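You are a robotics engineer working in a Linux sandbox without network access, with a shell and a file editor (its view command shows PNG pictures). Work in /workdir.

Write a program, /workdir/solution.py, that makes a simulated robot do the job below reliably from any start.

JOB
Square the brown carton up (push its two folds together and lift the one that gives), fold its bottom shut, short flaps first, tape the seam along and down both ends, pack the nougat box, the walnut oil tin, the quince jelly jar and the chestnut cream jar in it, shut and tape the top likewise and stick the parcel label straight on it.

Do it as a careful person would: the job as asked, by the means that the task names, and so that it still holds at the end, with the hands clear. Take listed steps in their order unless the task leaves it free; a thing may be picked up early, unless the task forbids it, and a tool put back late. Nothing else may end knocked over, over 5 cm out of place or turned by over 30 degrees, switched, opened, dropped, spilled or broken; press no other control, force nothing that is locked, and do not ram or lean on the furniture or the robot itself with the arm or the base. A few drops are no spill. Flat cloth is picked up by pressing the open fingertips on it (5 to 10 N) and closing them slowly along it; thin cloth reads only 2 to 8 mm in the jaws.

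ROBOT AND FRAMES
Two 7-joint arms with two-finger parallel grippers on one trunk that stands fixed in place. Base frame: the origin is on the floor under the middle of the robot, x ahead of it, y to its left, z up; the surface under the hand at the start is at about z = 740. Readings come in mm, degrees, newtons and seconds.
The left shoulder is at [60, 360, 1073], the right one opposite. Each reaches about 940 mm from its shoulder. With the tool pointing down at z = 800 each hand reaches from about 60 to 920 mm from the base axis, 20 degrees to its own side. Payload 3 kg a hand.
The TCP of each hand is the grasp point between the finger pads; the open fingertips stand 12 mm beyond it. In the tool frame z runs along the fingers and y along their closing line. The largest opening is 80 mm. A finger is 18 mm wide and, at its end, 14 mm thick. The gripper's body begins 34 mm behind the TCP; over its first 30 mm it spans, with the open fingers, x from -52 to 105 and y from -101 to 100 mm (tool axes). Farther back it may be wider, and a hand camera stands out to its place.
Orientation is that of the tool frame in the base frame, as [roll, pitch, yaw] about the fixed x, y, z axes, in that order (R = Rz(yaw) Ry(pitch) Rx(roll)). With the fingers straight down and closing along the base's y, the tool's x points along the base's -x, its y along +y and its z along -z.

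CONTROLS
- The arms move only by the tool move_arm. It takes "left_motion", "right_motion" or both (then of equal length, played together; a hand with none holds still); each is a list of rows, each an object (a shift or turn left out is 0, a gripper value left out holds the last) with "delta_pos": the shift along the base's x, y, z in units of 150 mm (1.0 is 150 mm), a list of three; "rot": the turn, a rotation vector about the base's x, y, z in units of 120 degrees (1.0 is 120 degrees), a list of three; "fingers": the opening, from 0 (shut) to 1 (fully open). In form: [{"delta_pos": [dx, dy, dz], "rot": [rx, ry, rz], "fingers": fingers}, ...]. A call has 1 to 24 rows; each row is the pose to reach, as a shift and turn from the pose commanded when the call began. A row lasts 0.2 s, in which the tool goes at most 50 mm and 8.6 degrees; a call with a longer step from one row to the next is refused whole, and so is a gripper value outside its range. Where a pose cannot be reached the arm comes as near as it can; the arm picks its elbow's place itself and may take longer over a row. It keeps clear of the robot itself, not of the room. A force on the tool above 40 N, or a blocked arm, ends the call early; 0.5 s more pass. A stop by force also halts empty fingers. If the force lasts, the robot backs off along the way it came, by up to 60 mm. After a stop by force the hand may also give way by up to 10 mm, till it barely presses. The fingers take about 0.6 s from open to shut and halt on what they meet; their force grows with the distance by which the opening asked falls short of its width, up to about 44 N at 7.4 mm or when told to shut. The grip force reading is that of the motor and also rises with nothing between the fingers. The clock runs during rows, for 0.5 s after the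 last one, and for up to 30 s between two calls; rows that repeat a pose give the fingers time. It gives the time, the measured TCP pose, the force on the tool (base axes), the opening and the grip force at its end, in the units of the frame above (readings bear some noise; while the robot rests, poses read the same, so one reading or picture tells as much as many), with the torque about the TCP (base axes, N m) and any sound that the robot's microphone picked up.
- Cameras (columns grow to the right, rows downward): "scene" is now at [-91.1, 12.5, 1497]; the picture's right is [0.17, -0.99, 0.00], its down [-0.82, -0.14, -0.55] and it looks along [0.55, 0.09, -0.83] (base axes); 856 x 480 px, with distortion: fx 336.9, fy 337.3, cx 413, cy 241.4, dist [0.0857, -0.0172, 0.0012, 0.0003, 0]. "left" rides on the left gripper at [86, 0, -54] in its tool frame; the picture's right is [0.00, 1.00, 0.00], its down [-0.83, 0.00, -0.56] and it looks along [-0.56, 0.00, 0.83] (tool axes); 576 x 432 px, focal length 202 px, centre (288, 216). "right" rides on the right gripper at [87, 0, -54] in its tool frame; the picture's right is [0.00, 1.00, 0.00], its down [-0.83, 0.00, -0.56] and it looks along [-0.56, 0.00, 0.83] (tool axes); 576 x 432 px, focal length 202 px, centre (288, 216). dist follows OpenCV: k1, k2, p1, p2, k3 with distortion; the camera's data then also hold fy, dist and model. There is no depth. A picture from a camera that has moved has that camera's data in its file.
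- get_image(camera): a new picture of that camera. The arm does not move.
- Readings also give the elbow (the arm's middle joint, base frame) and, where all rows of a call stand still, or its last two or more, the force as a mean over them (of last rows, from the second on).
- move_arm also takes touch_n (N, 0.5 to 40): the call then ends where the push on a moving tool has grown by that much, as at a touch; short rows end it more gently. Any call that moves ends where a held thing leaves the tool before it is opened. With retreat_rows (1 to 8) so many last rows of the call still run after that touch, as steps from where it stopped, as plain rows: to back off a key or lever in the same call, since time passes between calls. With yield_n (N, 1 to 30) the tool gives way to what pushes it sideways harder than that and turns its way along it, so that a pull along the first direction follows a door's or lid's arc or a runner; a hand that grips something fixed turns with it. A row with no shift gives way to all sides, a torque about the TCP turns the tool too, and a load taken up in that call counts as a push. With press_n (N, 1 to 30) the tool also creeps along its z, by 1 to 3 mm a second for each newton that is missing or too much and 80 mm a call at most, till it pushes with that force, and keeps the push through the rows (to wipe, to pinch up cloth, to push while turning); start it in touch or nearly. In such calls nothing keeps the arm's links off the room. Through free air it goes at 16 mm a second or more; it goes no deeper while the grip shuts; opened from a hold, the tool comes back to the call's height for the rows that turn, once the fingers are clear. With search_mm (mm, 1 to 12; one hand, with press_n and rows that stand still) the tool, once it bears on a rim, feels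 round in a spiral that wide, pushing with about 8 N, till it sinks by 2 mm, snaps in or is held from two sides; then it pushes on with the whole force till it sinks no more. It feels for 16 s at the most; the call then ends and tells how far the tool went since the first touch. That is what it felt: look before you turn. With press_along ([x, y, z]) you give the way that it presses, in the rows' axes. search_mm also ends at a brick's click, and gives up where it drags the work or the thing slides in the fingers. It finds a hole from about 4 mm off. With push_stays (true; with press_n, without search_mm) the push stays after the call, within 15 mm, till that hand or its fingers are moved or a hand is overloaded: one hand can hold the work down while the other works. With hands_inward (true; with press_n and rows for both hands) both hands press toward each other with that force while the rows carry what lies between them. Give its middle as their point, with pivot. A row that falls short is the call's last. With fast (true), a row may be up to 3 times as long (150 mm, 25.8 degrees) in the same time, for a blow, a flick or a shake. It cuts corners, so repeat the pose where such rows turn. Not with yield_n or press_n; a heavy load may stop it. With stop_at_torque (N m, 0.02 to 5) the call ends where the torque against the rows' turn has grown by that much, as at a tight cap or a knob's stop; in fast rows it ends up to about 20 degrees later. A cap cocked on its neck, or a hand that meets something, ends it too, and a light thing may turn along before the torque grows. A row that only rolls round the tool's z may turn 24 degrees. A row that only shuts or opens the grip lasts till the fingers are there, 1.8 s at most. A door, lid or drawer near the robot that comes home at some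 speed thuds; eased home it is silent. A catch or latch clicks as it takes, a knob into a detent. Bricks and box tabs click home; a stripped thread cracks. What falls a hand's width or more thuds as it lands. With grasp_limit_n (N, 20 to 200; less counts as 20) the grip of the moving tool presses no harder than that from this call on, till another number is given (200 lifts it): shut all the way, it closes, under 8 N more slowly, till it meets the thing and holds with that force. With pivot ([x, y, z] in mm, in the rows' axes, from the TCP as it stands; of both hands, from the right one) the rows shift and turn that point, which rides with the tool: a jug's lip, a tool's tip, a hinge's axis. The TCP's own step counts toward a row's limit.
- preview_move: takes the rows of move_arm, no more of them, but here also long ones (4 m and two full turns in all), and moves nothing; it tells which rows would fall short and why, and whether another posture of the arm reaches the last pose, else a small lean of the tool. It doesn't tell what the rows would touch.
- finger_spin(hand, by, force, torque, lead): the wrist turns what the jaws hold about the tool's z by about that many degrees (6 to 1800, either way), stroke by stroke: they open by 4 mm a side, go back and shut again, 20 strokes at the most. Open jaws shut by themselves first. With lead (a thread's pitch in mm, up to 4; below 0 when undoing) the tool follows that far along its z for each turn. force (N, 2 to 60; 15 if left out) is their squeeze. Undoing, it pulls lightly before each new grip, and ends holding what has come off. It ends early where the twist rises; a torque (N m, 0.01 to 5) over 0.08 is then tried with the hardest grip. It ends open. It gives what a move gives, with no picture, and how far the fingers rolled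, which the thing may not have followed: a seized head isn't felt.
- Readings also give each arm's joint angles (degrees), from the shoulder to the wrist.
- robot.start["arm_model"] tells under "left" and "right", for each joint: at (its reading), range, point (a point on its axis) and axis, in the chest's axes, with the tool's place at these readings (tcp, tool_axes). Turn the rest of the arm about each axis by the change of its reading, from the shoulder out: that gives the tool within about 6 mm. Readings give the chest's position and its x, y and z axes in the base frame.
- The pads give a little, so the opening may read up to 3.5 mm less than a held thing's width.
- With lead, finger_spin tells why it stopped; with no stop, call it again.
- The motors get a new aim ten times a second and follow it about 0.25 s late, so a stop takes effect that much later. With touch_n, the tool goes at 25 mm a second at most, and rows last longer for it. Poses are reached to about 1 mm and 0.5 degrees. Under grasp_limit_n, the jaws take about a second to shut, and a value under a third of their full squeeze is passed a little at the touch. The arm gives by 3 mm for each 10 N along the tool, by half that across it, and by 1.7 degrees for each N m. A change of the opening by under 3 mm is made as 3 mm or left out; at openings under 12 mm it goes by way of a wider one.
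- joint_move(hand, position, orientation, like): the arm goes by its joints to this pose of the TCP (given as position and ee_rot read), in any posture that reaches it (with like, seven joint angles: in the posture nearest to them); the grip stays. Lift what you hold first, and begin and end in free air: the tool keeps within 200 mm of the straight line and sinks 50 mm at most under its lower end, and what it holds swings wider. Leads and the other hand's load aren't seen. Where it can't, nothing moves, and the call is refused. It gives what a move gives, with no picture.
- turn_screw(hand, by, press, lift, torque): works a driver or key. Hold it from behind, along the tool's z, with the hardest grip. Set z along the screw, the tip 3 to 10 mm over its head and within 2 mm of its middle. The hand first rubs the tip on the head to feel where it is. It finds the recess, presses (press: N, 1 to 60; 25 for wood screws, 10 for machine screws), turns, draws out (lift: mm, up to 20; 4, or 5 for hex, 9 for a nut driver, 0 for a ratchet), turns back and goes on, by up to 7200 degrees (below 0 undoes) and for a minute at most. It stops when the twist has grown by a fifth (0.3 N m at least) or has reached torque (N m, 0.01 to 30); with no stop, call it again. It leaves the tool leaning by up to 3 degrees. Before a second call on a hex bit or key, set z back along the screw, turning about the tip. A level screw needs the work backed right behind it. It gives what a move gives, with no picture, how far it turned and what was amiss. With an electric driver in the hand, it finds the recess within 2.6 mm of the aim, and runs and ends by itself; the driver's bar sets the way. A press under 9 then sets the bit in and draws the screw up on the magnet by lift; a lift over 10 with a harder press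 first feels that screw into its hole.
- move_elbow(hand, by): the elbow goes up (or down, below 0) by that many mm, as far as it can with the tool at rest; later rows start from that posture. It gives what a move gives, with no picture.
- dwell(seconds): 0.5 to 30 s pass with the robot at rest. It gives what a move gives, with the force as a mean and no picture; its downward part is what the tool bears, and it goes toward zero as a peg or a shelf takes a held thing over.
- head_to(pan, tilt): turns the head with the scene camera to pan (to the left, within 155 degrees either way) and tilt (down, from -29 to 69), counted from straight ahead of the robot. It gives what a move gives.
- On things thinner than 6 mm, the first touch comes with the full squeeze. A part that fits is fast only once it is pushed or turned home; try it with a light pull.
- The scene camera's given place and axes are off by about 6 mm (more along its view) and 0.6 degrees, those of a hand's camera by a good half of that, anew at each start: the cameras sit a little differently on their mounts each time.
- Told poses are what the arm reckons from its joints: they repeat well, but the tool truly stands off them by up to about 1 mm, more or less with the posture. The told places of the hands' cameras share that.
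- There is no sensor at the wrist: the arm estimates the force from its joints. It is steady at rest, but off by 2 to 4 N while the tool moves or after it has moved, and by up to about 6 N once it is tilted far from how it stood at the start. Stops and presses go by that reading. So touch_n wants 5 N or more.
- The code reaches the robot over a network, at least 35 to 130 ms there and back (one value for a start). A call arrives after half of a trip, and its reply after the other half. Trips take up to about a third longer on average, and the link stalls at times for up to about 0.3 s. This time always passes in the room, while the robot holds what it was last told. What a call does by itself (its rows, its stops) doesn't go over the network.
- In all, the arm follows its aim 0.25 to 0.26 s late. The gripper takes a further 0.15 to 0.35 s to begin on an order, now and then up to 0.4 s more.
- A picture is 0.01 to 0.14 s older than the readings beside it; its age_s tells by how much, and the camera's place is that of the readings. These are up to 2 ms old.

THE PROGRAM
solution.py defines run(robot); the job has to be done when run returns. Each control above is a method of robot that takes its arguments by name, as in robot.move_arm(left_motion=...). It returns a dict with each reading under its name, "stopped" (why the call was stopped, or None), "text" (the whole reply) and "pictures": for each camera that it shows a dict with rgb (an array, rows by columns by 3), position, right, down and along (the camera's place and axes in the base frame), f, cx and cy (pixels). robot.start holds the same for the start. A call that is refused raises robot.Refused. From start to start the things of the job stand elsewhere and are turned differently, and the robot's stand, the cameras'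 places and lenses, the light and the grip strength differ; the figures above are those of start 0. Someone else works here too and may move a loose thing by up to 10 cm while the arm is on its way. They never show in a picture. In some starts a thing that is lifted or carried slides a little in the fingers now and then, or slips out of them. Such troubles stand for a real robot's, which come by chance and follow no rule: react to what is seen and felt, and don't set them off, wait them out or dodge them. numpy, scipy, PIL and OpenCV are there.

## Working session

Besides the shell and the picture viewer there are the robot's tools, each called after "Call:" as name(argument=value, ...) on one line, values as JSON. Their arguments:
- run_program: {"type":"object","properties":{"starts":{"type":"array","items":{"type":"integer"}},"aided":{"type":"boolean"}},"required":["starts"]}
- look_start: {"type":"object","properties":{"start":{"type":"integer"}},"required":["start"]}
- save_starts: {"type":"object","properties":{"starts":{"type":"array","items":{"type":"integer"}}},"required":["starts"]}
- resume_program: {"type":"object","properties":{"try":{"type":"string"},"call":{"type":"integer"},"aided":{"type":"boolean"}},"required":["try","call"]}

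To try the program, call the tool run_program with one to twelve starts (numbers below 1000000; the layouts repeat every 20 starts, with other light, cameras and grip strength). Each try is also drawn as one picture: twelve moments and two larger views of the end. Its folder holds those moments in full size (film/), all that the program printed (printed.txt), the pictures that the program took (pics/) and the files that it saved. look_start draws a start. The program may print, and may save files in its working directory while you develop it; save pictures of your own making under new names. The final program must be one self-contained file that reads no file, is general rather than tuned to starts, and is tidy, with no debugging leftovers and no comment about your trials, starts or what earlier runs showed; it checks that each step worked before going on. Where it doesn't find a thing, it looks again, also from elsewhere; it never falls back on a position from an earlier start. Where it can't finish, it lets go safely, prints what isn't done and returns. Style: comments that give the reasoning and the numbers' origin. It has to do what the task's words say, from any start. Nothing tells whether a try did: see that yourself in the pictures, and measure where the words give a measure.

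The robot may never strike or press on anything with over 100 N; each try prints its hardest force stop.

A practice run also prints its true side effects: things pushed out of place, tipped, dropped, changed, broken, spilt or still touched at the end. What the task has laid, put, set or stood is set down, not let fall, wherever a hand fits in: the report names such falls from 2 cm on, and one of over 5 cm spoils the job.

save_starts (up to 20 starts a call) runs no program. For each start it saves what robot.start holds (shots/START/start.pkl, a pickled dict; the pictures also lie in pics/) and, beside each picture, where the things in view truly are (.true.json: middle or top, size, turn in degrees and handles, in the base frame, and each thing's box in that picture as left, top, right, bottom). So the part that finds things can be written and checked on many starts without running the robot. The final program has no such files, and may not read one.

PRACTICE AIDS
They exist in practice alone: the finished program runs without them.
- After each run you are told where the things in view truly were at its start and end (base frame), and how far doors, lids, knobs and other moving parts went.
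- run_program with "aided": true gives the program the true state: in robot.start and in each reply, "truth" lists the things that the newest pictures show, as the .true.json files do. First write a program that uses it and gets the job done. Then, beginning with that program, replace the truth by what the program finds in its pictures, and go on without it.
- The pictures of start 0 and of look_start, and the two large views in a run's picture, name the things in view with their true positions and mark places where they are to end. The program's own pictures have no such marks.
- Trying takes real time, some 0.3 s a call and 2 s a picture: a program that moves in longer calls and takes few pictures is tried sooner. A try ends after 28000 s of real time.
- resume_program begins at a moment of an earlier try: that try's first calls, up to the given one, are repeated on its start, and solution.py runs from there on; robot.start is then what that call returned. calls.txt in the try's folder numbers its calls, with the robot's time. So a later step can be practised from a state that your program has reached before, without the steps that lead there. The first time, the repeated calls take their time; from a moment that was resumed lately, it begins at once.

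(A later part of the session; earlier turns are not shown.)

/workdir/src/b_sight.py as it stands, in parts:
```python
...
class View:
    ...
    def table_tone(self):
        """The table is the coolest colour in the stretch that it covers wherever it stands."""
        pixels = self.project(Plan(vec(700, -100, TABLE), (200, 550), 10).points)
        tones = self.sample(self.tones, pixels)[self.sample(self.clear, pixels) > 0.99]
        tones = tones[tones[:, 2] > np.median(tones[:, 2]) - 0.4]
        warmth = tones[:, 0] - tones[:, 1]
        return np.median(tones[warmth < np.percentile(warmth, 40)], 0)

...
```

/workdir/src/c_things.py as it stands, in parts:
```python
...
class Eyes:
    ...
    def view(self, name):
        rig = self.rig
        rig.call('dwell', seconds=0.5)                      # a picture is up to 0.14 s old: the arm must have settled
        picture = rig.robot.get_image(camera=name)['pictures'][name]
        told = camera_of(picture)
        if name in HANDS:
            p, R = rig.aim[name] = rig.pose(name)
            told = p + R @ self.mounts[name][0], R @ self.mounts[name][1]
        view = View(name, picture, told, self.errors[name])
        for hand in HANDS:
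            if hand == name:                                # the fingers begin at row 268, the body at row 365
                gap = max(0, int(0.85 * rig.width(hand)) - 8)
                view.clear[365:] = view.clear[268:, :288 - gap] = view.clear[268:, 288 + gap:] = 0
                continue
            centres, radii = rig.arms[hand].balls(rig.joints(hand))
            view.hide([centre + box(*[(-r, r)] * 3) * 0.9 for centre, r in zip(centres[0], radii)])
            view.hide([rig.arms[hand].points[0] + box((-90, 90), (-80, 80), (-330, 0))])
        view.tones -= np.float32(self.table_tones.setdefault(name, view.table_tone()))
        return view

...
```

```bash
cd /workdir && cat dev/aid.py; cat dev/dry.py; cat dev/V.py; cat dev/filt.py
```

```text
# ---- development aids
import pickle, time, traceback, warnings, base64
warnings.filterwarnings('ignore')
np.set_printoptions(precision=1,suppress=True,linewidth=200)
LOG=open('log.txt','w'); KNOWN={}; DATA=[]; RESUME=None; ROBOT=[None]
def note(*a):
    print(*a,file=LOG); LOG.flush()
def truth(rep):
    t=rep.get('truth') or []
    if isinstance(t,dict): t=t['things']
    return {x['name']:x for x in t}
def true_carton(like):
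    """the true carton in the stance of like"""
    g=lambda n:vec(*KNOWN['brown carton'+n]['centre'])
    l,r,f,k=g(' left wall'),g(' right wall'),g(''),g(' back wall'); mid=(l+r+f+k)/4
    u=heading(KNOWN['brown carton']['yaw']); u=u if u@like.u>0 else -u
    c=like.but(foot=mid,yaw=like.yaw+wrap(bearing(u)-like.yaw)); skew=KNOWN['brown carton left wall']['now']
    flaps=[]
    for side in SIDES:
        m,_,out,_,h=c.but(skew=skew).wall(side); p=m+c.axes[:,2]*(h+20)
        n=min((n for n in KNOWN if n.endswith(' flap')),key=lambda n:np.linalg.norm(vec(*KNOWN[n]['centre'])-p))
        flaps.append(KNOWN[n]['now'])
    return c.but(skew=skew,flaps=flaps)
def versus(eyes,name,got):
    try:
        if name=='carton':
            t=true_carton(got); return 'ERR',(got.foot-t.foot)[:2],round(got.yaw-t.yaw,1),round(got.skew-t.skew,1),got.flaps-t.flaps
        t=KNOWN[{'tape gun':'red tape gun'}.get(name,name)]; p=vec(*t['centre'][:2])
        if name==FEEDER: p=p-heading(t['yaw']+90)[:2]*12.4
        return 'ERR',got[:2]-p,0 if 'jar' in name else round(wrap(got[2]-t['yaw'],180),1)
    except KeyError: return ()
class Counted:
    def __init__(s,r,n=0): s.r=r; s.n=n; s.start=r.start; s.Refused=r.Refused; KNOWN.update(truth(r.start))
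    def __getattr__(s,k):
        def f(**kw):
            out=getattr(s.r,k)(**kw); s.n+=1; s.last=out; T=truth(out)
            for n,t in T.items():
                if n in KNOWN and 'carton' not in n and np.linalg.norm(vec(*t['centre'])-KNOWN[n]['centre'])>12 and abs(t['centre'][2]-KNOWN[n]['centre'][2])<2 and t['foot_top_z'][0]<742: note('  MOVED #%d'%s.n,n,KNOWN[n]['centre'],t['centre'])
            KNOWN.update(T)
            for l in out['text'].split('\n'):
                if l.startswith('heard') and not re.fullmatch(r'heard:( rip,?)+',l): note('  #%d'%s.n,l[:80])
            if out.get('stopped'): note('  #%d STOP'%s.n,out['stopped'][:150])
            return out
        return f
_view=Eyes.view
def _saving(self,name):
    v=_view(self,name); p=self.rig.robot.last['pictures'][name]
    DATA.append(dict(n=self.rig.robot.n,name=name,told=v.told,error=v.error.copy(),tone=self.table_tones[name],clear=np.packbits(v.clear>0.5),truth=pickle.dumps(KNOWN),pic={k:x for k,x in p.items() if k!='rgb'}))
    with open('views.pkl','ab') as f: pickle.dump(DATA[-1],f)
    return v
Eyes.view=_saving
def tr(rig,tag=''):
    f=KNOWN.get('brown carton'); fl=' / '.join(' '.join('%s%.0f'%(s[0],KNOWN['brown carton %s %s flap'%(s,end)]['now']) for s in SIDES) for end in('bottom','top')) if f else ''
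    note('   ',tag,'#%d'%rig.robot.n,f and (KNOWN['brown carton left wall']['now'],f['centre'],f['yaw'],f['tilt']),fl,'L',rig.force('left').round(),'R',rig.force('right').round())

def gun_truth(rig,grip):
    g=KNOWN.get('red tape gun')
    if g:
        p,R=compose(rig.pose('right'),inverse(grip)); c,h=(R.T@(vec(*x)-p)-Z*29 for x in(g['centre'],g['handles'][0]))
        note('    gun in hand: centre err',c,'roller side err %.1f'%(c[2]+(c[2]-h[2])*141.5/93),rig.force('right').round())
def good_truth(rig,carton,name):
    g=KNOWN.get(name)
    if g: note('    packed',name,turn(Z,-carton.yaw)@(vec(*g['centre'])-carton.foot),g['yaw'],g['tilt'],g['foot_top_z'])
def label_truth(rig,tag):
    l=KNOWN.get('parcel label')
    if l: note('    label',tag,l['centre'],l['yaw'],l['tilt'],l['foot_top_z'],rig.force('left').round())
def save_job(job,k):
    e=job.eyes; B=lambda b:b and dict(b.__dict__)
    pickle.dump(dict(n=job.rig.robot.n,k=k,start={a:b for a,b in job.rig.robot.first.items() if a not in('pictures','truth')},things={n:B(b) for n,b in job.things.items()},
        table=B(e.table),errors=e.errors,tones=e.table_tones,mounts=e.mounts,home=B(job.gun_home),station=job.station,packed=job.packed,known=KNOWN,
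        carton={n:getattr(job.carton,n) for n in('foot','yaw','lying','shut_below','skew','flaps')}),open('ck_%d.pkl'%k,'wb'))
def boot(robot):
    r=Counted(robot); r.first=robot.start
    if not RESUME: return Job(r),0
    S=pickle.loads(base64.b64decode(RESUME)); r.n=S['n']; r.first=S['start']; KNOWN.update(S['known'])
    def B(d):
        b=Block.__new__(Block); b.__dict__.update(d); return b
    r.start={**S['start'],**r.dwell(seconds=.5)}; r.start['arm_model']=S['start']['arm_model']
    r.start['pictures']={h:dict(position=X,right=X,down=Y,along=Z) for h in HANDS}
    job=Job(r); e=job.eyes; job.things.update({n:B(d) for n,d in S['things'].items()})
    e.table,e.errors,e.table_tones,e.mounts=B(S['table']),S['errors'],S['tones'],S['mounts']
    job.gun_home,job.station,job.packed,job.carton=B(S['home']),S['station'],S['packed'],Carton(**S['carton'])
    if CALL:
        r.get_image(camera='scene')
        r.n=CALL+1; job.carton=true_carton(job.carton.but(**STANCE))
    for n in FIX: t=KNOWN[n]; job.things[n]=KINDS[n].body.put(t['centre'],t['yaw'])
    job.carton=e.carton(job.carton)
    return job,S['k']
UNTIL=99; CALL=0; STANCE={}; FIX=[]
def run(robot):
    t0=time.time(); job=None
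    try:
        job,first=boot(robot)
        for k,(what,step) in enumerate(job.steps()):
            if k<first: continue
            if k>=UNTIL: return
            note('==',k,what,'#%d'%job.rig.robot.n,'%.0fs'%(time.time()-t0)); step(); save_job(job,k+1)
        job.tidy_up(); note('DONE #%d'%job.rig.robot.n,'%.0fs'%(time.time()-t0),job.rig.reply.get('t'))
    except Trouble as e: note('GAVE UP',e)
    except Exception: note(traceback.format_exc()[-900:])
"""kinematics-only stand-in for the robot: dry.py starts..."""
import sys,pickle,os,inspect,time
os.makedirs('/tmp/dry/%d'%os.getpid(),exist_ok=True); os.chdir('/tmp/dry/%d'%os.getpid())
exec(open('/workdir/solution.py').read())
LAY=pickle.load(open('/workdir/dev/layouts.pkl','rb')); OUT=[]; S={}
def caller():
    return next((f.function for f in inspect.stack(0) if (f.function in Job.__dict__ or f.function=='bend') and f.function not in('take','best','carry')),'?')
def note(*a):
    if a[0]=='  plan':
        if len(a)<3 or a[2][0]<3: OUT.append('%s:%s %s'%(caller()+str(next(f.lineno for f in inspect.stack(0) if f.function==caller())),a[1][0],a[2][0] if len(a)>2 else 'NONE'))
    elif a[0]=='  best' and a[2]<5: OUT.append('%s:best%d=%d'%(caller(),a[1],a[2]))
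    elif a[0] in('station','tape at','  aside','  slide','TROUBLE','GAVE UP','TROUBLE gun') or 'Trace' in str(a[0]) or 'Error' in str(a[0]): OUT.append(' '.join(str(x[:2].round()) if isinstance(x,np.ndarray) else str(x) for x in a[:3]))
print=lambda *a:None
class Dry:
    class Refused(Exception): pass
    def __init__(s,n):
        s.start=pickle.load(open(f'/workdir/shots/{n}/start.pkl','rb'))
        s.arm={h:Arm(s.start,h,{}) for h in HANDS}; s.q={h:np.radians([s.start[h+'_joint angles']]) for h in HANDS}
        s.cmd={h:(np.array(s.start[h+'_position']),Rotation.from_euler('xyz',s.start[h+'_ee_rot'],degrees=True).as_matrix()) for h in HANDS}
        s.w={h:80 for h in HANDS}; s.hits={}; s.log=[]; s.swings=0
    def rep(s,text=''):
        r=dict(s.start,text=text,stopped=None)
        for h in HANDS:
            r[h+'_position']=list(s.cmd[h][0]); r[h+'_ee_rot']=list(Rotation.from_matrix(s.cmd[h][1]).as_euler('xyz',degrees=True)); r[h+'_joint angles']=list(np.degrees(s.q[h][0])); r[h+'_gripper_width']=s.w[h]
        return r
    def move_arm(s,**kw):
        t=''
        for h in HANDS:
            p0,R0=s.cmd[h]
            for row in kw.get(h+'_motion',[]):
                s.cmd[h]=(p0+150*np.array(row.get('delta_pos',[0,0,0])),Rotation.from_rotvec(120*np.array(row.get('rot',[0,0,0.])),degrees=True).as_matrix()@R0)
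                s.q[h],miss=s.arm[h].solve(s.q[h],s.cmd[h],4)
                if miss[0]>2: t='%s out of reach in %s %s'%(h,[(f.function,f.lineno) for f in inspect.stack(0)[3:6]],np.degrees(s.q[h][0]).round())
                if os.environ.get('TRACE') and caller() in os.environ['TRACE'].split(','): s.log.append('%s %s %s %s %.0f'%(caller(),h[0],s.cmd[h][0].round(),np.degrees(s.q[h][0]).round(),miss[0]))
                if miss[0]>2 and s.log: sys.stdout.write('\n'.join(s.log[-int(os.environ.get('N',60))::3])+'\n'); os._exit(sys.stdout.flush() or 0)
                if 'fingers' in row:
                    s.w[h]=80*row['fingers'] or 22*any(f.function=='take' for f in inspect.stack(0))
                if s.cmd[h][0][2]<1100:
                    P=hand_points(s.w[h])@s.cmd[h][1].T+s.cmd[h][0]
                    if os.environ.get('EXT') and 'job' in S and S['job'].station is not None:
                        Q=(P-S['job'].station)[P[:,2]<825]
                        if len(Q): E=S.setdefault('ext',{}).setdefault(caller(),[999,-999,999,-999]); E[:]=min(E[0],Q[:,0].min()),max(E[1],Q[:,0].max()),min(E[2],Q[:,1].min()),max(E[3],Q[:,1].max())
                    for n,b in S['things'].items():
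                        d=b.distance(P).min()
                        if d<2 and not(caller() in('stow','set_aside','move_gun','set_gun_down','lay_strip','stick_label') and b.distance(s.cmd[h][0][None])[0]<80):
                            k=caller()+'/'+n[:4]; s.hits[k]=min(s.hits.get(k,9),round(d))
        return s.rep(t)
    def joint_move(s,hand,position,orientation,like):
        if s.w[hand]==22: OUT.append('loaded swing in '+caller())
        s.cmd[hand]=(np.array(position),Rotation.from_euler('xyz',orientation,degrees=True).as_matrix()); s.q[hand]=np.radians([like]); return s.rep()
    def __getattr__(s,k): return lambda **kw:s.rep()
def survey(e):
    L=S['L']; e.table=Block((0,0,0),(720,1400,2000)).put(L['table'],0); S['things']=e.things
    L.setdefault(LEAFLET,(L['table']+X*140,-90))
    for n in KINDS: e.things[n]=KINDS[n].body.put(*L[n])
    e.rig.park(*HANDS); return Carton(*L['flat'],lying=True,skew=2)
def carton(e,*g):
    e.overview(g[0].foot); return g[0]
Eyes.survey=survey; Eyes.carton=carton; Eyes.view=lambda e,n:None; Eyes.spot=lambda *a,**k:True; Eyes.find=lambda e,n,v:e.things[n]; Eyes.gun_in_hand=lambda e,g:np.zeros(3)
Eyes.tape_share=lambda e,c,end:[S['tape'][end]]
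def wrapm(name,after):
    f=getattr(Job,name)
    def g(job,*a): r=f(job,*a); after(job,*a); return r
    g.__name__=name; setattr(Job,name,g)
wrapm('lay_strip',lambda j,c:S['tape'].update({1:1}))
wrapm('shift',lambda j,c,f,y:y<-180 and S['tape'].update({1:S['tape'][-1],-1:S['tape'][1]}))
wrapm('tape',lambda j:S['tape'].update({1:0,-1:0}))
wrapm('stick_label',lambda j,c:S.update(label=1))
wrapm('set_gun_down',lambda j,p,g:g is CARRY_GRIP and OUT.append('gun %s %.0f'%(j.things[GUN].foot[:2].round(),j.things[GUN].yaw)))
_carry=Job.carry
def carry(j,name,choose):
    got=[]
    def ch(t): got.append(choose(t)); return got[-1]
    _carry(j,name,ch); w=got[-1][2]; t=j.things[name]; j.things[name]=KINDS[name].body.put(t.foot+w[-1][0]-w[0][0],t.yaw)
Job.carry=carry
def why(rig,hand,rows,others):
    arm=rig.arms[hand]; q=arm.postures(rows[0],rig.joints(hand))
    if not len(q): return 'unreachable start %s'%rows[0][0]
    j,r,trail=arm.follow(q,rows,others); ease=np.minimum(j,r); k=ease.argmax(); T=trail[k]; prev=np.vstack([q[k],T[:-1]])
    terms={}
    for i,(p,o) in enumerate(zip(rows,others)):
        x=T[i:i+1]; m=np.degrees(np.minimum(x-arm.limits[:,0],arm.limits[:,1]-x))[0]; m[3]=min(m[3]+8,(np.degrees(x[0,3])-33)/2)
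        e0=arm.ease(x,None)[1][0]; e1=arm.ease(x,o)[1][0]
        t={'j%d'%(m.argmin()+1):m.min(),'miss':40-20*arm.solve(prev[i:i+1],p,2)[1][0],'jump':55-np.degrees(np.abs(x-prev[i]).max())}
        if e0<m.min()-.01: t['room']=e0
        if e1<min(e0,m.min())-.01: t['other']=e1
        n=min(t,key=t.get); terms[i]=(t[n],n)
    i=next(i for i in terms if terms[i][0]<=max(0,min(v[0] for v in terms.values()))+.01)
    return '%s %.0f row %d/%d at %s q %s'%(terms[i][1],ease[k],i,len(rows),rows[i][0].round(),np.degrees(T[i]).round())
_prep=Rig.prepare
def prep(rig,fingers=None,loaded=False,but=None,**ways):
    if os.environ.get('WHY'):
        rig.rise(*ways); rows=rig.rows_for(ways); C=rig.choices(rows,loaded)
        for h,p in C.items():
            if not p or p[0][0]<3: len([o for o in OUT if 'WHY' in o])<3 and OUT.append('\n   WHY %s %s %s\n'%(caller(),h,why(rig,h,rows[h],rig.arms['right'].obstacle(C['right'][0][2]) if h=='left' and len(C)>1 else rig.standing_by(h,len(rows[h])))))
    return _prep(rig,fingers,loaded,but,**ways)
Rig.prepare=prep
def feel(rig,hand,d,n,far): rig.slide(hand,d*far*.7); return far*.7
Rig.feel=feel
search=lambda *a:(np.zeros(3),0,S['label'])
save_job=lambda j,k:S.update(job=j); tr=gun_truth=good_truth=label_truth=lambda *a:None
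for n in map(int,sys.argv[1:]):
    S.update(L=LAY[n],tape={1:0,-1:0},label=0,things={}); OUT.clear(); d=Dry(n); t=time.time(); run(d)
    sys.stdout.write('%d (%.0fs): %s | HITS %s\n'%(n,time.time()-t,'; '.join(dict.fromkeys(OUT)),d.hits)); sys.stdout.flush()
    if os.environ.get('EXT'): sys.stdout.write(str({k:np.round(v) for k,v in S['ext'].items()})+'\n')
"""load the views of a run: views(run) -> list of (record, View)"""
import os,sys,glob,pickle
os.makedirs('/tmp/w',exist_ok=True); os.chdir('/tmp/w')
exec(open('/workdir/solution.py').read().split('\nRESUME=b')[0])
from PIL import Image
note=lambda *a:print(*a)
def load(run,lo=0,hi=1e9):
    d=glob.glob('/workdir/runs/%s*'%run)[0]; out=[]; f=open(d+'/views.pkl','rb'); pics=sorted(glob.glob(d+'/pics/*.png'),key=lambda p:int(os.path.basename(p).split('_')[0]))
    recs=[]
    while True:
        try: recs.append(pickle.load(f))
        except EOFError: break
    for r,p in zip(recs[::-1],pics[::-1]):
        if not lo<=r['n']<=hi: continue
        assert r['name'] in p,(r['n'],p)
        v=View(r['name'],dict(r['pic'],rgb=np.array(Image.open(p).convert('RGB'))),r['told'],r['error'])
        v.clear=np.unpackbits(r['clear'])[:v.clear.size].reshape(v.clear.shape).astype(np.float32); v.tones-=np.float32(r['tone']); v.n=r['n']; v.truth=pickle.loads(r['truth']); v.file=p
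        out.append(v)
    return out[::-1]
def crop(v,p,r=40,k=4,colour=None,parts=None):
    c=v.project(np.array([p]))[0]; M=np.float32([[k,0,k*(r-c[0])],[0,k,k*(r-c[1])]])
    im=cv2.warpAffine(v.rgb,M,(2*r*k,2*r*k),flags=cv2.INTER_CUBIC).clip(0,255).astype(np.uint8)
    for part in parts or []:
        q=v.project(part)*k+M[:,2]; cv2.polylines(im,[cv2.convexHull(np.int32(q))],True,(0,255,255),1)
    cv2.putText(im,'%s %s'%(getattr(v,'n',''),v.name),(2,12),0,.4,(255,255,255))
    if colour: im=np.vstack([im,np.repeat((cv2.warpAffine(v.mask(colour)*(.3+.7*v.clear),M,(2*r*k,2*r*k))*255).astype(np.uint8)[...,None],3,2)])
    return im
def sheet(ims,name='a',cols=6):
    ims=list(ims)
    while len(ims)%cols and len(ims)>cols: ims.append(ims[0]*0)
    Image.fromarray(np.vstack([np.hstack(ims[i:i+cols]) for i in range(0,len(ims),cols)])).save('/workdir/v/%s.png'%name)
import json
def start_views(n):
    s=pickle.load(open(f'/workdir/shots/{n}/start.pkl','rb')); T={}
    class R:
        start=s
        def dwell(r,**k): return s
        def get_image(r,camera): return s
    e=Eyes(Rig(R())); V=[_view(e,c) for c in CAMERAS]
    for f in glob.glob(f'/workdir/shots/{n}/pics/*.true.json'):
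        t=json.load(open(f)); T.update({x['name']:x for x in (t['things'] if isinstance(t,dict) else t)})
    return e,V,T
import sys,re
for l in open(sys.argv[1]):
    if l.startswith('  plan'): continue
    m=re.match(r'  (check|spot) .*\] ([\d.-]+) ([\d.]+)(?: ERR \[(.*)\] (\S+))?',l)
    if m:
        err=max(abs(float(x)) for x in m[4].split()) if m[4] else 0; sure=.42 if m[1]=='check' else .3
        ok=float(m[2])>=sure and float(m[3])>=sure-.1
        if (ok and err<8 and abs(float(m[5] or 0))<8) or (m[1]=='check' and not ok and err<8): continue
    if re.match(r'  best 1 \d\d',l): continue
    print(re.sub(r'(?<=\S) +',' ',l.rstrip()).replace('stopped in row','row').replace('(the readings are from after the stop); the commanded pose is now the measured one','').replace('f0 r-0 b0 l0','-')[:210])
```

```bash
cd /workdir && dev/rs
```

```text
(no output)
```

Call:
run_program(starts=[6], aided=true)

```text
start 6: the program ran to its end; ended at 533 s after 263 calls; force stops 0; side effects: pc carton back bottom is still touched; pc carton front bottom is still touched; picture: runs/082_start6/film.png
truly, at the start (base frame, mm): brown carton middle [485.0, -125.0, 742.0], turned -90.0 degrees; nougat box middle [549.0, 222.0, 757.0], turned -14.0 degrees; brown carton inside top [440.0, -125.0, 818.0], turned -90.0 degrees; walnut oil tin middle [487.0, 105.0, 773.0], turned -118.0 degrees; quince jelly jar middle [373.0, 29.0, 771.0], turned -16.0 degrees; chestnut cream jar middle [436.0, 193.0, 771.0], turned 61.0 degrees; parcel label middle [593.0, 110.0, 815.0], turned -90.0 degrees; brown carton back top flap middle [574.0, -275.0, 751.0], turned to 0.0 degrees (shut 90.0, open 0.0); brown carton back wall middle [485.0, -275.0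, 751.0], turned to 178.0 degrees (shut 90.0, open 0.0); label feeder middle [631.0, 110.0, 777.0], turned -90.0 degrees; leaflet middle [834.0, -200.0, 873.0], turned -90.0 degrees; brown carton front top flap middle [574.0, -125.0, 742.0], turned to 0.0 degrees (shut 90.0, open 0.0); brown carton left top flap middle [570.0, -90.0, 748.0], turned to 0.0 degrees (shut 90.0, open 0.0); brown carton back bottom flap middle [396.0, -275.0, 751.0], turned to 0.0 degrees (shut 90.0, open 0.0); brown carton left wall middle [485.0, -90.0, 748.0], turned to 2.0 degrees (shut 90.0, open 0.0); red tape gun middle [514.0, -526.0, 769.0], turned 10.0 degrees
truly, at the end (base frame, mm): brown carton middle [418.0, -209.0, 866.0], turned -60.0 degrees; nougat box middle [549.0, 222.0, 757.0], turned -14.0 degrees; brown carton inside top [484.0, -171.0, 911.0], turned -60.0 degrees; walnut oil tin middle [487.0, 105.0, 773.0], turned -118.0 degrees; quince jelly jar middle [373.0, 29.0, 771.0], turned -16.0 degrees; chestnut cream jar middle [436.0, 193.0, 771.0], turned 61.0 degrees; parcel label middle [593.0, 110.0, 815.0], turned -90.0 degrees; brown carton left bottom flap middle [447.0, -107.0, 913.0], turned to 89.6 degrees (shut 90.0, open 0.0); brown carton left wall middle [428.0, -74.0, 866.0], turned to 89.9 degrees (shut 90.0, open 0.0); brown carton front bottom flap middle [451.0, -190.0, 918.0], turned to 89.1 degrees (shut 90.0, open 0.0); brown carton back bottom flap middle [517.0, -151.0, 918.0], turned to 89.3 degrees (shut 90.0, open 0.0); red tape gun middle [460.0, -771.0, 769.0], turned -165.0 degrees; brown carton back wall middle [550.0, -132.0, 866.0], turned to 90.1 degrees (shut 90.0, open 0.0); brown carton right bottom flap middle [521.0, -234.0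, 913.0], turned to 89.6 degrees (shut 90.0, open 0.0); brown carton left top flap middle [428.0, -74.0, 782.0], turned to -0.0 degrees (shut 90.0, open 0.0); brown carton front top flap middle [418.0, -209.0, 778.0], turned to 0.8 degrees (shut 90.0, open 0.0)
truly, parts that move: brown carton back top flap turns from 90 (shut) to 0 (open) degrees: 0 at the start, 0 to 2.4 on the way, 2.4 at the end; brown carton back wall turns from 90 (shut) to 0 (open) degrees: 178 at the start, 48 to 178 on the way, 90.1 at the end; brown carton front top flap turns from 90 (shut) to 0 (open) degrees: 0 at the start, -0.6 to 6.4 on the way, 0.8 at the end; brown carton left top flap turns from 90 (shut) to 0 (open) degrees: 0 at the start, 0 to 0 on the way, -0 at the end; brown carton back bottom flap turns from 90 (shut) to 0 (open) degrees: 0 at the start, -0.9 to 89.3 on the way, 89.3 at the end; brown carton left wall turns from 90 (shut) to 0 (open) degrees: 2 at the start, 2 to 132 on the way, 89.9 at the end; brown carton front bottom flap turns from 90 (shut) to 0 (open) degrees: 0 at the start, -0.9 to 89.1 on the way, 89.1 at the end; brown carton right wall turns from 90 (shut) to 0 (open) degrees: 2 at the start, 2 to 132 on the way, 90.1 at the end
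```

```bash
cd /workdir; dev/show 082; cat runs/082*/printed.txt
```

```text
## runs/082_start6
== 0 find everything and make room #0 0s
  carton [ 484.9 -202.8 -90.3 3.5 8.2 4. -1.1 3.1] 0.89 0.85
calibrated [-0.3 4.3 -8. 0.1 -0.2 0.1 -1.1 -0.6 -2.7 0.1 -0. -0.1 -1.6 1.2 1.3 0.2 0. -0.1] 0.89
station [ 500. -270. 740.] table [ 665. -195. 740.]
  took tape gun 22.1 [-2. -0. 2.]
== 1 square the carton up #76 120s
ACT square the carton up go_on #76
  carton [ 500. -330.8 -89.4 2.2 3.6 -0.5 1.5 0.5] 0.92 0.93 ERR [ 4.2 -31.8] -0.4 0.2 [ 3.6 -0.5 1.5 0.5]
     #99 (2.0, [499.0, -257.0, 742.0], -89.0, 0) - / - L [ 0. 2. -0.] R [0. 1. 0.]
ACT square the carton up go_on #99
  pushed [-0. 26. 4.] [ -2. -26. 2.]
    top #108 (58.1, [499.0, -257.0, 742.0], -89.0, 0) - / - L [ 2. 3. -2.] R [-2. -1. 4.]
  carton [ 500.4 -325.6 -89.5 18.9 2.1 1.8 0.4 -0.1] 0.92 0.94 ERR [0.7 0.6] -0.5 0.1 [ 2.1 1.8 0.4 -0.1]
     #120 (18.8, [499.0, -255.0, 742.0], -89.0, 0) - / - L [ 2. -1. -4.] R [-0. 0. 1.]
ACT square the carton up go_on #120
    at 92 #129 (88.0, [499.0, -250.0, 742.0], -89.0, 0) - / - L [ 0. 8. -1.] R [-3. -4. 13.]
    free #130 (88.4, [499.0, -250.0, 742.0], -89.0, 0) - / - L [-1. -1. -0.] R [-2. -3. 14.]
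    at 131 #134 (132.0, [498.0, -258.0, 742.0], -90.0, 0) - / - L [ 1. 1. -3.] R [-0. 2. 5.]
  carton [ 500.7 -284.7 -89.5 71.5 1.4 1.1 -0.9 -0.2] 0.79 0.93 ERR [1.2 0.8] -0.5 0.0 [ 1.4 1.1 -0.9 -0.2]
     #148 (71.5, [499.0, -262.0, 742.0], -89.0, 0) - / f0 r0 b0 l0 L [ 2. 1. -0.] R [-1. 0. 0.]
ACT square the carton up go_on #148
  best 2 12
    roll 1 #153 (71.5, [499.0, -262.0, 742.0], -89.0, 0) - / f0 r0 b0 l0 L [ 0. 1. -1.] R [0. 0. 2.]
    roll 2 #154 (71.7, [499.0, -261.0, 742.0], -89.0, 0) - / f0 r0 b0 l0 L [ 0. 4. -0.] R [-1. 0. 2.]
    roll 4 #155 (92.1, [501.0, -301.0, 747.0], -90.0, 1) - / f0 r0 b0 l0 L [ 1. 11. -3.] R [ 1. -8. 2.]
    roll 13 #156 (94.0, [426.0, -276.0, 873.0], -91.0, 90) - / f0 r0 b0 l0 L [-1. 9. -0.] R [ 0. -9. 1.]
    roll 14 #157 (94.0, [426.0, -277.0, 867.0], -91.0, 90) - / f0 r0 b0 l0 L [-1. 8. 1.] R [ 1. -9. 0.]
    roll 15 #158 (89.4, [424.0, -269.0, 866.0], -90.0, 90) - / f0 r0 b0 l0 L [ 2. -1. -0.] R [-1. 2. 0.]
  carton [ 502.3 -269.4 -89.9 89.7 -1.1 1.3 1.8 1.1] 0.76 0.89 ERR [1.3 0.1] 0.1 0.3 [-1.1 1.3 1.8 1.1]
     #168 (89.4, [424.0, -269.0, 866.0], -90.0, 90) - / f0 r0 b0 l0 L [-0. 1. -2.] R [-1. 0. 1.]
== 2 fold the bottom #168 304s
ACT fold the short flaps fold_short #168
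  edge 3.0
    short #182 (87.0, [422.0, -264.0, 866.0], -90.0, 90) f-1 r56 b-0 l0 / f1 r0 b0 l0 L [ 0. 0. -0.] R [ 0. 1. -1.]
  edge 4.5
    short #194 (87.1, [426.0, -263.0, 866.0], -91.0, 90) f0 r56 b-0 l54 / f1 r0 b0 l-0 L [ 1. 2. -1.] R [-1. -0. 0.]
  carton [ 504.2 -267.8 -91.5 87.3 -1.4 57. 1.2 55.6] 0.93 0.91 ERR [1.4 0.9] -0.5 0.2 [-1.5 0.7 1.7 1.1]
     #203 (87.1, [426.0, -263.0, 866.0], -91.0, 90) f0 r56 b-0 l54 / f1 r0 b0 l-0 L [ 1. 1. -1.] R [1. 0. 0.]
ACT fold the long flaps fold_long #203
    held #208 (87.4, [426.0, -269.0, 866.0], -92.0, 90) f-1 r88 b-1 l88 / f1 r0 b0 l-0 L [ 1. 3. -1.] R [-1. 2. 3.]
    shut #221 (89.8, [423.0, -269.0, 866.0], -95.0, 90) f88 r90 b88 l90 / f5 r0 b0 l-0 L [3. 3. 2.] R [-4. 0. 7.]
  carton [ 498.7 -273.9 -98.9 90.4 50.5 91. 46.2 87.3] 0.88 0.92 ERR [1.7 0.6] 0.1 0.3 [1.2 4. 2. 0.6]
     #233 (90.1, [421.0, -263.0, 866.0], -99.0, 90) f49 r87 b44 l87 / f1 r0 b0 l-0 L [-0. -0. -0.] R [0. 1. 1.]
== 3 tape the bottom #233 429s
tape at [ 498.7 -170. 740. ] -60
    tape 1 scene 1.0 [1. 3. 3.]
    tape 1 left 1.0 [-5. 1. 16.]
    tape 1 right 1.0 [-6. 3. 10.]
    tape 1 right 0.0 [-1. -0. 0.]
ACT tape the seam go_on #234
    tape 1 scene 1.0 [1. 3. 3.]
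    tape 1 left 1.0 [-5. 1. 16.]
    tape 1 right 1.0 [-6. 3. 10.]
    tape 1 right 0.0 [-1. -0. 0.]
  carton [ 483.5 -171.9 -60. 90.3 46.6 92.8 44.4 87.3] 0.84 0.84 ERR [ 1. -0.2] -0.0 0.2 [-0.5 6. 0.6 0.8]
     #253 (90.1, [416.0, -210.0, 866.0], -60.0, 90) f47 r87 b44 l86 / f1 r0 b1 l-0 L [0. 1. 0.] R [0. 1. 2.]
    tape 1 scene 1.0 [-2. -0. 1.]
    tape 1 left 1.0 [-1. 3. 13.]
    tape 1 right 1.0 [0. 2. 6.]
ACT tape the seam go_on #253
    tape 1 scene 1.0 [-2. -0. 1.]
    tape 1 left 1.0 [-1. 3. 13.]
    tape 1 right 1.0 [0. 2. 6.]
    hold #258 (89.9, [418.0, -209.0, 866.0], -60.0, 90) f88 r90 b88 l90 / f1 r0 b2 l-0 L [ 1. 3. 14.] R [ 0. 1. -0.]
overwrite_input=overwrite_input,
                    method=method)
    r = func(a, **kwargs)
    result = _quantile(arr,
                       quantiles=q,
    ...<2 lines>...
                       out=out,
                       weights=wgt)
    slices_having_nans = np.isnan(arr[-1, ...])
                                  ~~~^^^^^^^^^
IndexError: index -1 is out of bounds for axis 0 with size 0
```

View /workdir/runs/082_start6/film.png

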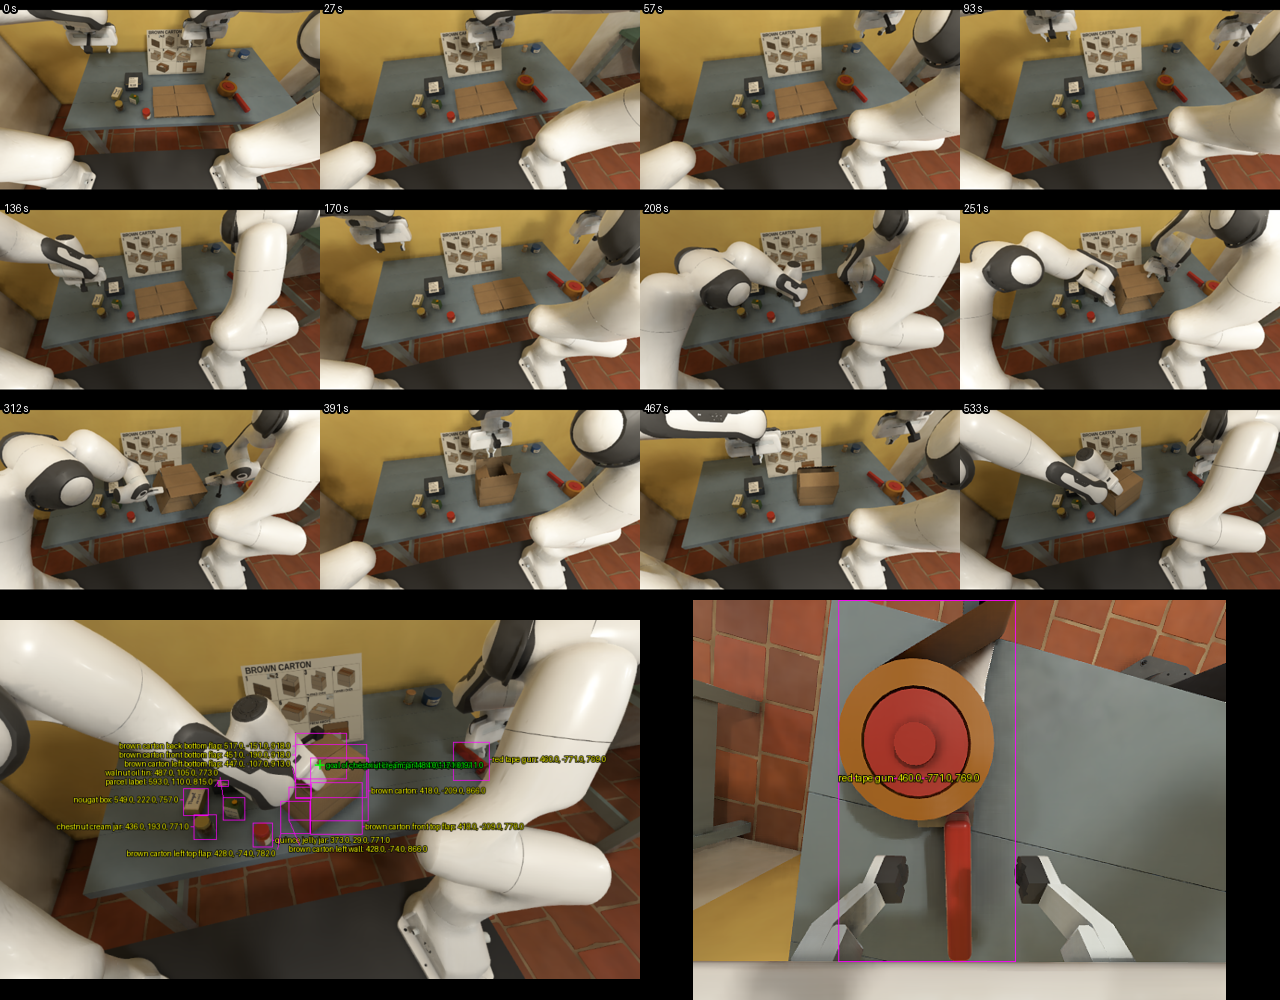

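```bash
cd /workdir && python3 - <<'E'
s=open('src/c_things.py').read()
s=s.replace("""        view.tones -= np.float32(self.table_tones.setdefault(name, view.table_tone()))
""","""        if name not in self.table_tones:
            self.table_tones[name] = view.table_tone()
        view.tones -= np.float32(self.table_tones[name])
""")
open('src/c_things.py','w').write(s)
E
dev/rs 082 3
```

```text
082_start6 call 233
```

Call:
resume_program(try="082_start6", call=233, aided=true)

```text
start 6: the program ran to its end; ended at 1253 s after 453 calls; force stops 0; side effects: none; picture: runs/083_start6/film.png
truly, at the start (base frame, mm): brown carton middle [485.0, -125.0, 742.0], turned -90.0 degrees; nougat box middle [549.0, 222.0, 757.0], turned -14.0 degrees; brown carton inside top [440.0, -125.0, 818.0], turned -90.0 degrees; walnut oil tin middle [487.0, 105.0, 773.0], turned -118.0 degrees; quince jelly jar middle [373.0, 29.0, 771.0], turned -16.0 degrees; chestnut cream jar middle [436.0, 193.0, 771.0], turned 61.0 degrees; parcel label middle [593.0, 110.0, 815.0], turned -90.0 degrees; brown carton back top flap middle [574.0, -275.0, 751.0], turned to 0.0 degrees (shut 90.0, open 0.0); brown carton back wall middle [485.0, -275.0, 751.0], turned to 178.0 degrees (shut 90.0, open 0.0); label feeder middle [631.0, 110.0, 777.0], turned -90.0 degrees; leaflet middle [834.0, -200.0, 873.0], turned -90.0 degrees; brown carton front top flap middle [574.0, -125.0, 742.0], turned to 0.0 degrees (shut 90.0, open 0.0); brown carton left top flap middle [570.0, -90.0, 748.0], turned to 0.0 degrees (shut 90.0, open 0.0); brown carton back bottom flap middle [396.0, -275.0, 751.0], turned to 0.0 degrees (shut 90.0, open 0.0); brown carton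 left wall middle [485.0, -90.0, 748.0], turned to 2.0 degrees (shut 90.0, open 0.0); red tape gun middle [514.0, -526.0, 769.0], turned 10.0 degrees
truly, at the end (base frame, mm): brown carton middle [419.0, -211.0, 866.0], turned -60.0 degrees; nougat box middle [549.0, 222.0, 757.0], turned -14.0 degrees; brown carton inside top [485.0, -172.0, 911.0], turned -60.0 degrees; walnut oil tin middle [487.0, 105.0, 773.0], turned -118.0 degrees; quince jelly jar middle [373.0, 29.0, 771.0], turned -16.0 degrees; chestnut cream jar middle [436.0, 193.0, 771.0], turned 61.0 degrees; parcel label middle [593.0, 110.0, 815.0], turned -90.0 degrees; brown carton left bottom flap middle [448.0, -109.0, 913.0], turned to 89.7 degrees (shut 90.0, open 0.0); brown carton left wall middle [429.0, -76.0, 866.0], turned to 89.8 degrees (shut 90.0, open 0.0); brown carton right bottom flap middle [523.0, -236.0, 913.0], turned to 89.7 degrees (shut 90.0, open 0.0); brown carton front bottom flap middle [452.0, -192.0, 917.0], turned to 90.0 degrees (shut 90.0, open 0.0); brown carton right wall middle [542.0, -269.0, 866.0], turned to 89.8 degrees (shut 90.0, open 0.0); brown carton back bottom flap middle [519.0, -153.0, 917.0], turned to 90.0 degrees (shut 90.0, open 0.0); brown carton back wall middle [552.0, -133.0, 866.0], turned to 90.2 degrees (shut 90.0, open 0.0); brown carton left top flap middle [429.0, -76.0, 782.0], turned to -0.0 degrees (shut 90.0, open 0.0); label feeder middle [631.0, 110.0, 777.0], turned -90.0 degrees
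truly, parts that move: brown carton back top flap turns from 90 (shut) to 0 (open) degrees: 0 at the start, 0 to 2.5 on the way, 1.1 at the end; brown carton back wall turns from 90 (shut) to 0 (open) degrees: 178 at the start, 48 to 178 on the way, 90.2 at the end; brown carton front top flap turns from 90 (shut) to 0 (open) degrees: 0 at the start, -0.6 to 6.4 on the way, 1 at the end; brown carton left top flap turns from 90 (shut) to 0 (open) degrees: 0 at the start, 0 to 0 on the way, -0 at the end; brown carton back bottom flap turns from 90 (shut) to 0 (open) degrees: 0 at the start, -0.9 to 90 on the way, 90 at the end; brown carton left wall turns from 90 (shut) to 0 (open) degrees: 2 at the start, 2 to 132 on the way, 89.8 at the end; brown carton front bottom flap turns from 90 (shut) to 0 (open) degrees: 0 at the start, -0.9 to 90 on the way, 90 at the end; brown carton left bottom flap turns from 90 (shut) to 0 (open) degrees: 0 at the start, 0 to 104.9 on the way, 89.7 at the end
```

```bash
cd /workdir; dev/show 083; cat runs/083*/printed.txt
```

```text
## runs/083_start6
  carton [ 498.9 -273.6 -98.8 90.5 50. 92.7 46. 88.5] 0.91 0.91 ERR [1.9 0.9] 0.2 0.4 [0.7 5.7 1.8 1.8]
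== 3 tape the bottom #242 9s
tape at [ 498.9 -170. 740. ] -60
    tape 1 scene 1.0 [2. 3. 4.]
    tape 1 left 1.0 [-5. 1. 5.]
    tape 1 right 1.0 [-4. 3. 10.]
    tape 1 right 0.0 [-0. 0. 1.]
ACT tape the seam go_on #243
    tape 1 scene 1.0 [2. 3. 4.]
    tape 1 left 1.0 [-5. 1. 5.]
    tape 1 right 1.0 [-4. 3. 10.]
    tape 1 right 0.0 [-0. 0. 1.]
  carton [ 484.1 -171.7 -60. 90.2 46.6 94.9 44.2 88.5] 0.85 0.86 ERR [ 1.1 -0.2] 0.0 0.1 [-0.5 8.1 0.4 2. ]
     #262 (90.1, [417.0, -210.0, 866.0], -60.0, 90) f47 r87 b44 l86 / f1 r0 b1 l-0 L [1. 0. 0.] R [0. 2. 2.]
    tape 1 scene 1.0 [-2. -0. 1.]
    tape 1 left 1.0 [-18. 3. 13.]
    tape 1 right 1.0 [1. 3. 6.]
ACT tape the seam go_on #262
    tape 1 scene 1.0 [-2. -0. 1.]
    tape 1 left 1.0 [-18. 3. 13.]
    tape 1 right 1.0 [1. 3. 6.]
    hold #267 (89.9, [417.0, -209.0, 866.0], -60.0, 90) f88 r90 b88 l90 / f1 r0 b2 l-0 L [-0. 1. 15.] R [-1. -1. 1.]
  took tape gun 22.1 [-1. 0. -0.]
  hub [2.2 3.7 1.5] 0.59
  hub [ 2. 3.5 -3.8] 0.48
    gun in hand: centre err [-0.8 -0.1 -0.3] roller side err 1.4 [-1. -2. -4.]
  wall 116.0
  top 6.5
    gun in hand: centre err [ 0.8 0.5 -0.6] roller side err 0.7 [-1. -0. 6.]
  #309 heard: snap
  carton [ 484.5 -170.4 -59.9 89.9 86.7 91.1 86.8 90. ] 0.86 0.81 ERR [1. 0.1] 0.1 -0.0 [-3.3 1.4 -3.2 0.3]
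     #326 (89.9, [417.0, -209.0, 866.0], -60.0, 90) f90 r90 b90 l90 / f1 r0 b2 l-0 L [-0. 2. -2.] R [-0. 1. 2.]
    tape 1 scene 1.0 [68. 68. 69.]
    tape 1 left 1.0 [59. 60. 62.]
    tape 1 right 1.0 [63. 66. 67.]
ACT tape the seam go_on #326
    tape 1 scene 1.0 [68. 68. 69.]
    tape 1 left 1.0 [59. 60. 62.]
    tape 1 right 1.0 [63. 66. 67.]
    hold #331 (89.9, [417.0, -209.0, 866.0], -60.0, 90) f90 r90 b90 l90 / f1 r0 b2 l-0 L [-1. 4. 13.] R [0. 1. 1.]
  took tape gun 22.1 [0. 1. 2.]
  hub [1.2 3.6 1.2] 0.61
  hub [ 0.9 3.4 -3.4] 0.5
    gun in hand: centre err [ 0.7 0.9 -1. ] roller side err -1.1 [-1. 1. -4.]
  wall 119.0
  top 9.5
    gun in hand: centre err [ 2. -0.2 -0.4] roller side err 0.7 [-1. -0. 1.]
  #368 heard: snap
  carton [ 484.8 -171. -59.9 90. 87.4 92.4 87.2 90.3] 0.86 0.85 ERR [ 1.3 -0.3] 0.1 0.1 [-2.6 2.7 -2.8 0.6]
     #385 (89.9, [417.0, -209.0, 866.0], -60.0, 90) f90 r90 b90 l90 / f1 r0 b2 l-0 L [ 3. 1. -1.] R [-1. 0. 2.]
    tape 1 scene 1.0 [67. 68. 69.]
    tape 1 left 1.0 [61. 62. 64.]
    tape 1 right 1.0 [65. 67. 68.]
ACT tape the seam go_on #385
    tape 1 scene 1.0 [67. 68. 69.]
    tape 1 left 1.0 [61. 62. 64.]
    tape 1 right 1.0 [65. 67. 68.]
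    hold #390 (89.9, [417.0, -210.0, 866.0], -60.0, 90) f90 r90 b90 l90 / f1 r0 b2 l-0 L [-2. 2. 12.] R [-0. -0. 2.]
  took tape gun 22.1 [ 0. -1. 1.]
  hub [2.1 3.4 1.5] 0.58
  hub [ 1.9 3.3 -3.2] 0.47
    gun in hand: centre err [-0.2 -0.5 -0.6] roller side err 0.4 [ 1. 1. -5.]
  wall 119.0
  top 8.0
    gun in hand: centre err [0.4 0. 0. ] roller side err 0.9 [-2. 1. 4.]
  #428 heard: snap
  carton [ 485. -170.9 -59.9 89.4 86.1 93.7 86.8 90.3] 0.86 0.82 ERR [1.2 0.6] 0.1 -0.5 [-3.9 4. -3.2 0.6]
     #445 (89.9, [417.0, -210.0, 866.0], -60.0, 90) f90 r90 b90 l90 / f1 r0 b1 l-0 L [-1. -1. 1.] R [-2. 0. 2.]
    tape 1 scene 1.0 [67. 68. 69.]
    tape 1 left 1.0 [60. 62. 63.]
    tape 1 right 1.0 [66. 67. 69.]
ACT tape the seam go_on #445
    tape 1 scene 1.0 [67. 68. 69.]
    tape 1 left 1.0 [60. 62. 63.]
    tape 1 right 1.0 [66. 67. 69.]
    hold #450 (89.9, [418.0, -210.0, 866.0], -60.0, 90) f90 r90 b90 l90 / f1 r0 b2 l-0 L [-0. 6. 13.] R [-0. -0. 0.]
  took tape gun 22.1 [-1. -1. 1.]
  hub [1.6 3.5 1.7] 0.61
  hub [ 1.3 3.2 -3.2] 0.49
    gun in hand: centre err [ 0.6 0.2 -0.3] roller side err 0.8 [-1. 1. -3.]
  wall 122.0
  top 6.5
    gun in hand: centre err [ 0.4 -0.5 -0.2] roller side err 1.2 [-1. -0. 4.]
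  #487 heard: snap
  carton [ 485.5 -171.3 -59.9 89.8 86.3 95.4 86.4 90.3] 0.86 0.86 ERR [1. 0.2] 0.1 -0.1 [-3.7 5.7 -3.6 0.6]
     #504 (89.9, [418.0, -210.0, 866.0], -60.0, 90) f90 r90 b90 l90 / f1 r0 b2 l-0 L [-0. 0. -1.] R [ 1. -0. 2.]
    tape 1 scene 1.0 [67. 68. 69.]
    tape 1 left 1.0 [58. 60. 61.]
    tape 1 right 1.0 [64. 67. 68.]
ACT tape the seam go_on #504
    tape 1 scene 1.0 [67. 68. 69.]
    tape 1 left 1.0 [58. 60. 61.]
    tape 1 right 1.0 [64. 67. 68.]
    hold #509 (89.9, [418.0, -210.0, 866.0], -60.0, 90) f90 r90 b90 l90 / f1 r0 b2 l-0 L [-1. 4. 12.] R [-0. 1. 0.]
  took tape gun 22.1 [0. 0. 1.]
  hub [1.8 3.2 1.5] 0.58
  hub [ 1.5 3.3 -2.3] 0.49
    gun in hand: centre err [0.3 0.9 0.3] roller side err 0.7 [-1. 0. -2.]
  wall 120.5
  top 8.0
    gun in hand: centre err [ 0.6 -0.5 0.3] roller side err 0.8 [-0. 0. 4.]
  #546 heard: snap
  carton [ 485.7 -170.8 -59.8 89.7 86.5 97.2 86.7 90.3] 0.86 0.87 ERR [1. 0.7] 0.2 -0.1 [-3.5 7.5 -3.3 0.6]
     #563 (89.8, [418.0, -210.0, 866.0], -60.0, 90) f90 r90 b90 l90 / f1 r0 b2 l-0 L [-1. 1. -0.] R [-1. 1. 1.]
    tape 1 scene 1.0 [67. 68. 69.]
    tape 1 left 1.0 [60. 61. 62.]
    tape 1 right 1.0 [65. 67. 68.]
ACT tape the seam go_on #563
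    tape 1 scene 1.0 [67. 68. 69.]
    tape 1 left 1.0 [60. 61. 62.]
    tape 1 right 1.0 [65. 67. 68.]
    hold #568 (89.8, [418.0, -210.0, 866.0], -60.0, 90) f90 r90 b90 l90 / f1 r0 b2 l-0 L [-2. 4. 13.] R [ 1. -1. 1.]
  took tape gun 22.1 [0. 1. 0.]
  hub [1.6 3.4 1.7] 0.57
  hub [ 1.5 3.7 -2.7] 0.45
    gun in hand: centre err [0.4 0.3 0. ] roller side err -0.2 [-0. 0. -4.]
  wall 118
  top 8.0
    gun in hand: centre err [1.6 0.3 0.1] roller side err 0.3 [-1. -1. 5.]
  #609 heard: snap
  carton [ 486.2 -171.4 -59.7 89.7 86.8 98.3 87. 90.3] 0.86 0.86 ERR [0.7 0.1] 0.3 -0.1 [-3.2 8.6 -3. 0.6]
     #626 (89.8, [419.0, -210.0, 866.0], -60.0, 90) f90 r90 b90 l90 / f1 r0 b2 l-0 L [ 1. 0. -0.] R [0. 1. 3.]
    tape 1 scene 1.0 [67. 67. 69.]
    tape 1 left 1.0 [59. 61. 62.]
    tape 1 right 1.0 [65. 66. 67.]
ACT tape the seam go_on #626
    tape 1 scene 1.0 [67. 67. 69.]
    tape 1 left 1.0 [59. 61. 62.]
    tape 1 right 1.0 [65. 66. 67.]
    hold #631 (89.8, [419.0, -210.0, 866.0], -60.0, 90) f90 r90 b90 l90 / f1 r0 b1 l-0 L [-0. 4. 12.] R [-1. -0. 1.]
  took tape gun 22.1 [2. 0. 1.]
  hub [1.6 3.6 1.9] 0.6
  hub [ 1.4 3.5 -2.6] 0.48
    gun in hand: centre err [0.3 0.2 0. ] roller side err 1.7 [-2. -0. -4.]
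  wall 119.0
  top 8.0
    gun in hand: centre err [1.2 0. 0.5] roller side err 2.4 [-0. 1. 4.]
  #669 heard: snap
  carton [ 486.3 -171.9 -59.7 89.6 86.5 99.6 87. 90.6] 0.86 0.83 ERR [0.8 0.4] 0.3 -0.2 [-3.5 9.9 -3. 0.9]
     #686 (89.8, [419.0, -211.0, 866.0], -60.0, 90) f90 r90 b90 l90 / f1 r0 b1 l-0 L [ 2. 1. -2.] R [ 0. -0. 1.]
    tape 1 scene 1.0 [67. 68. 69.]
    tape 1 left 1.0 [60. 62. 63.]
    tape 1 right 1.0 [65. 68. 69.]
GAVE UP could not tape the seam
```

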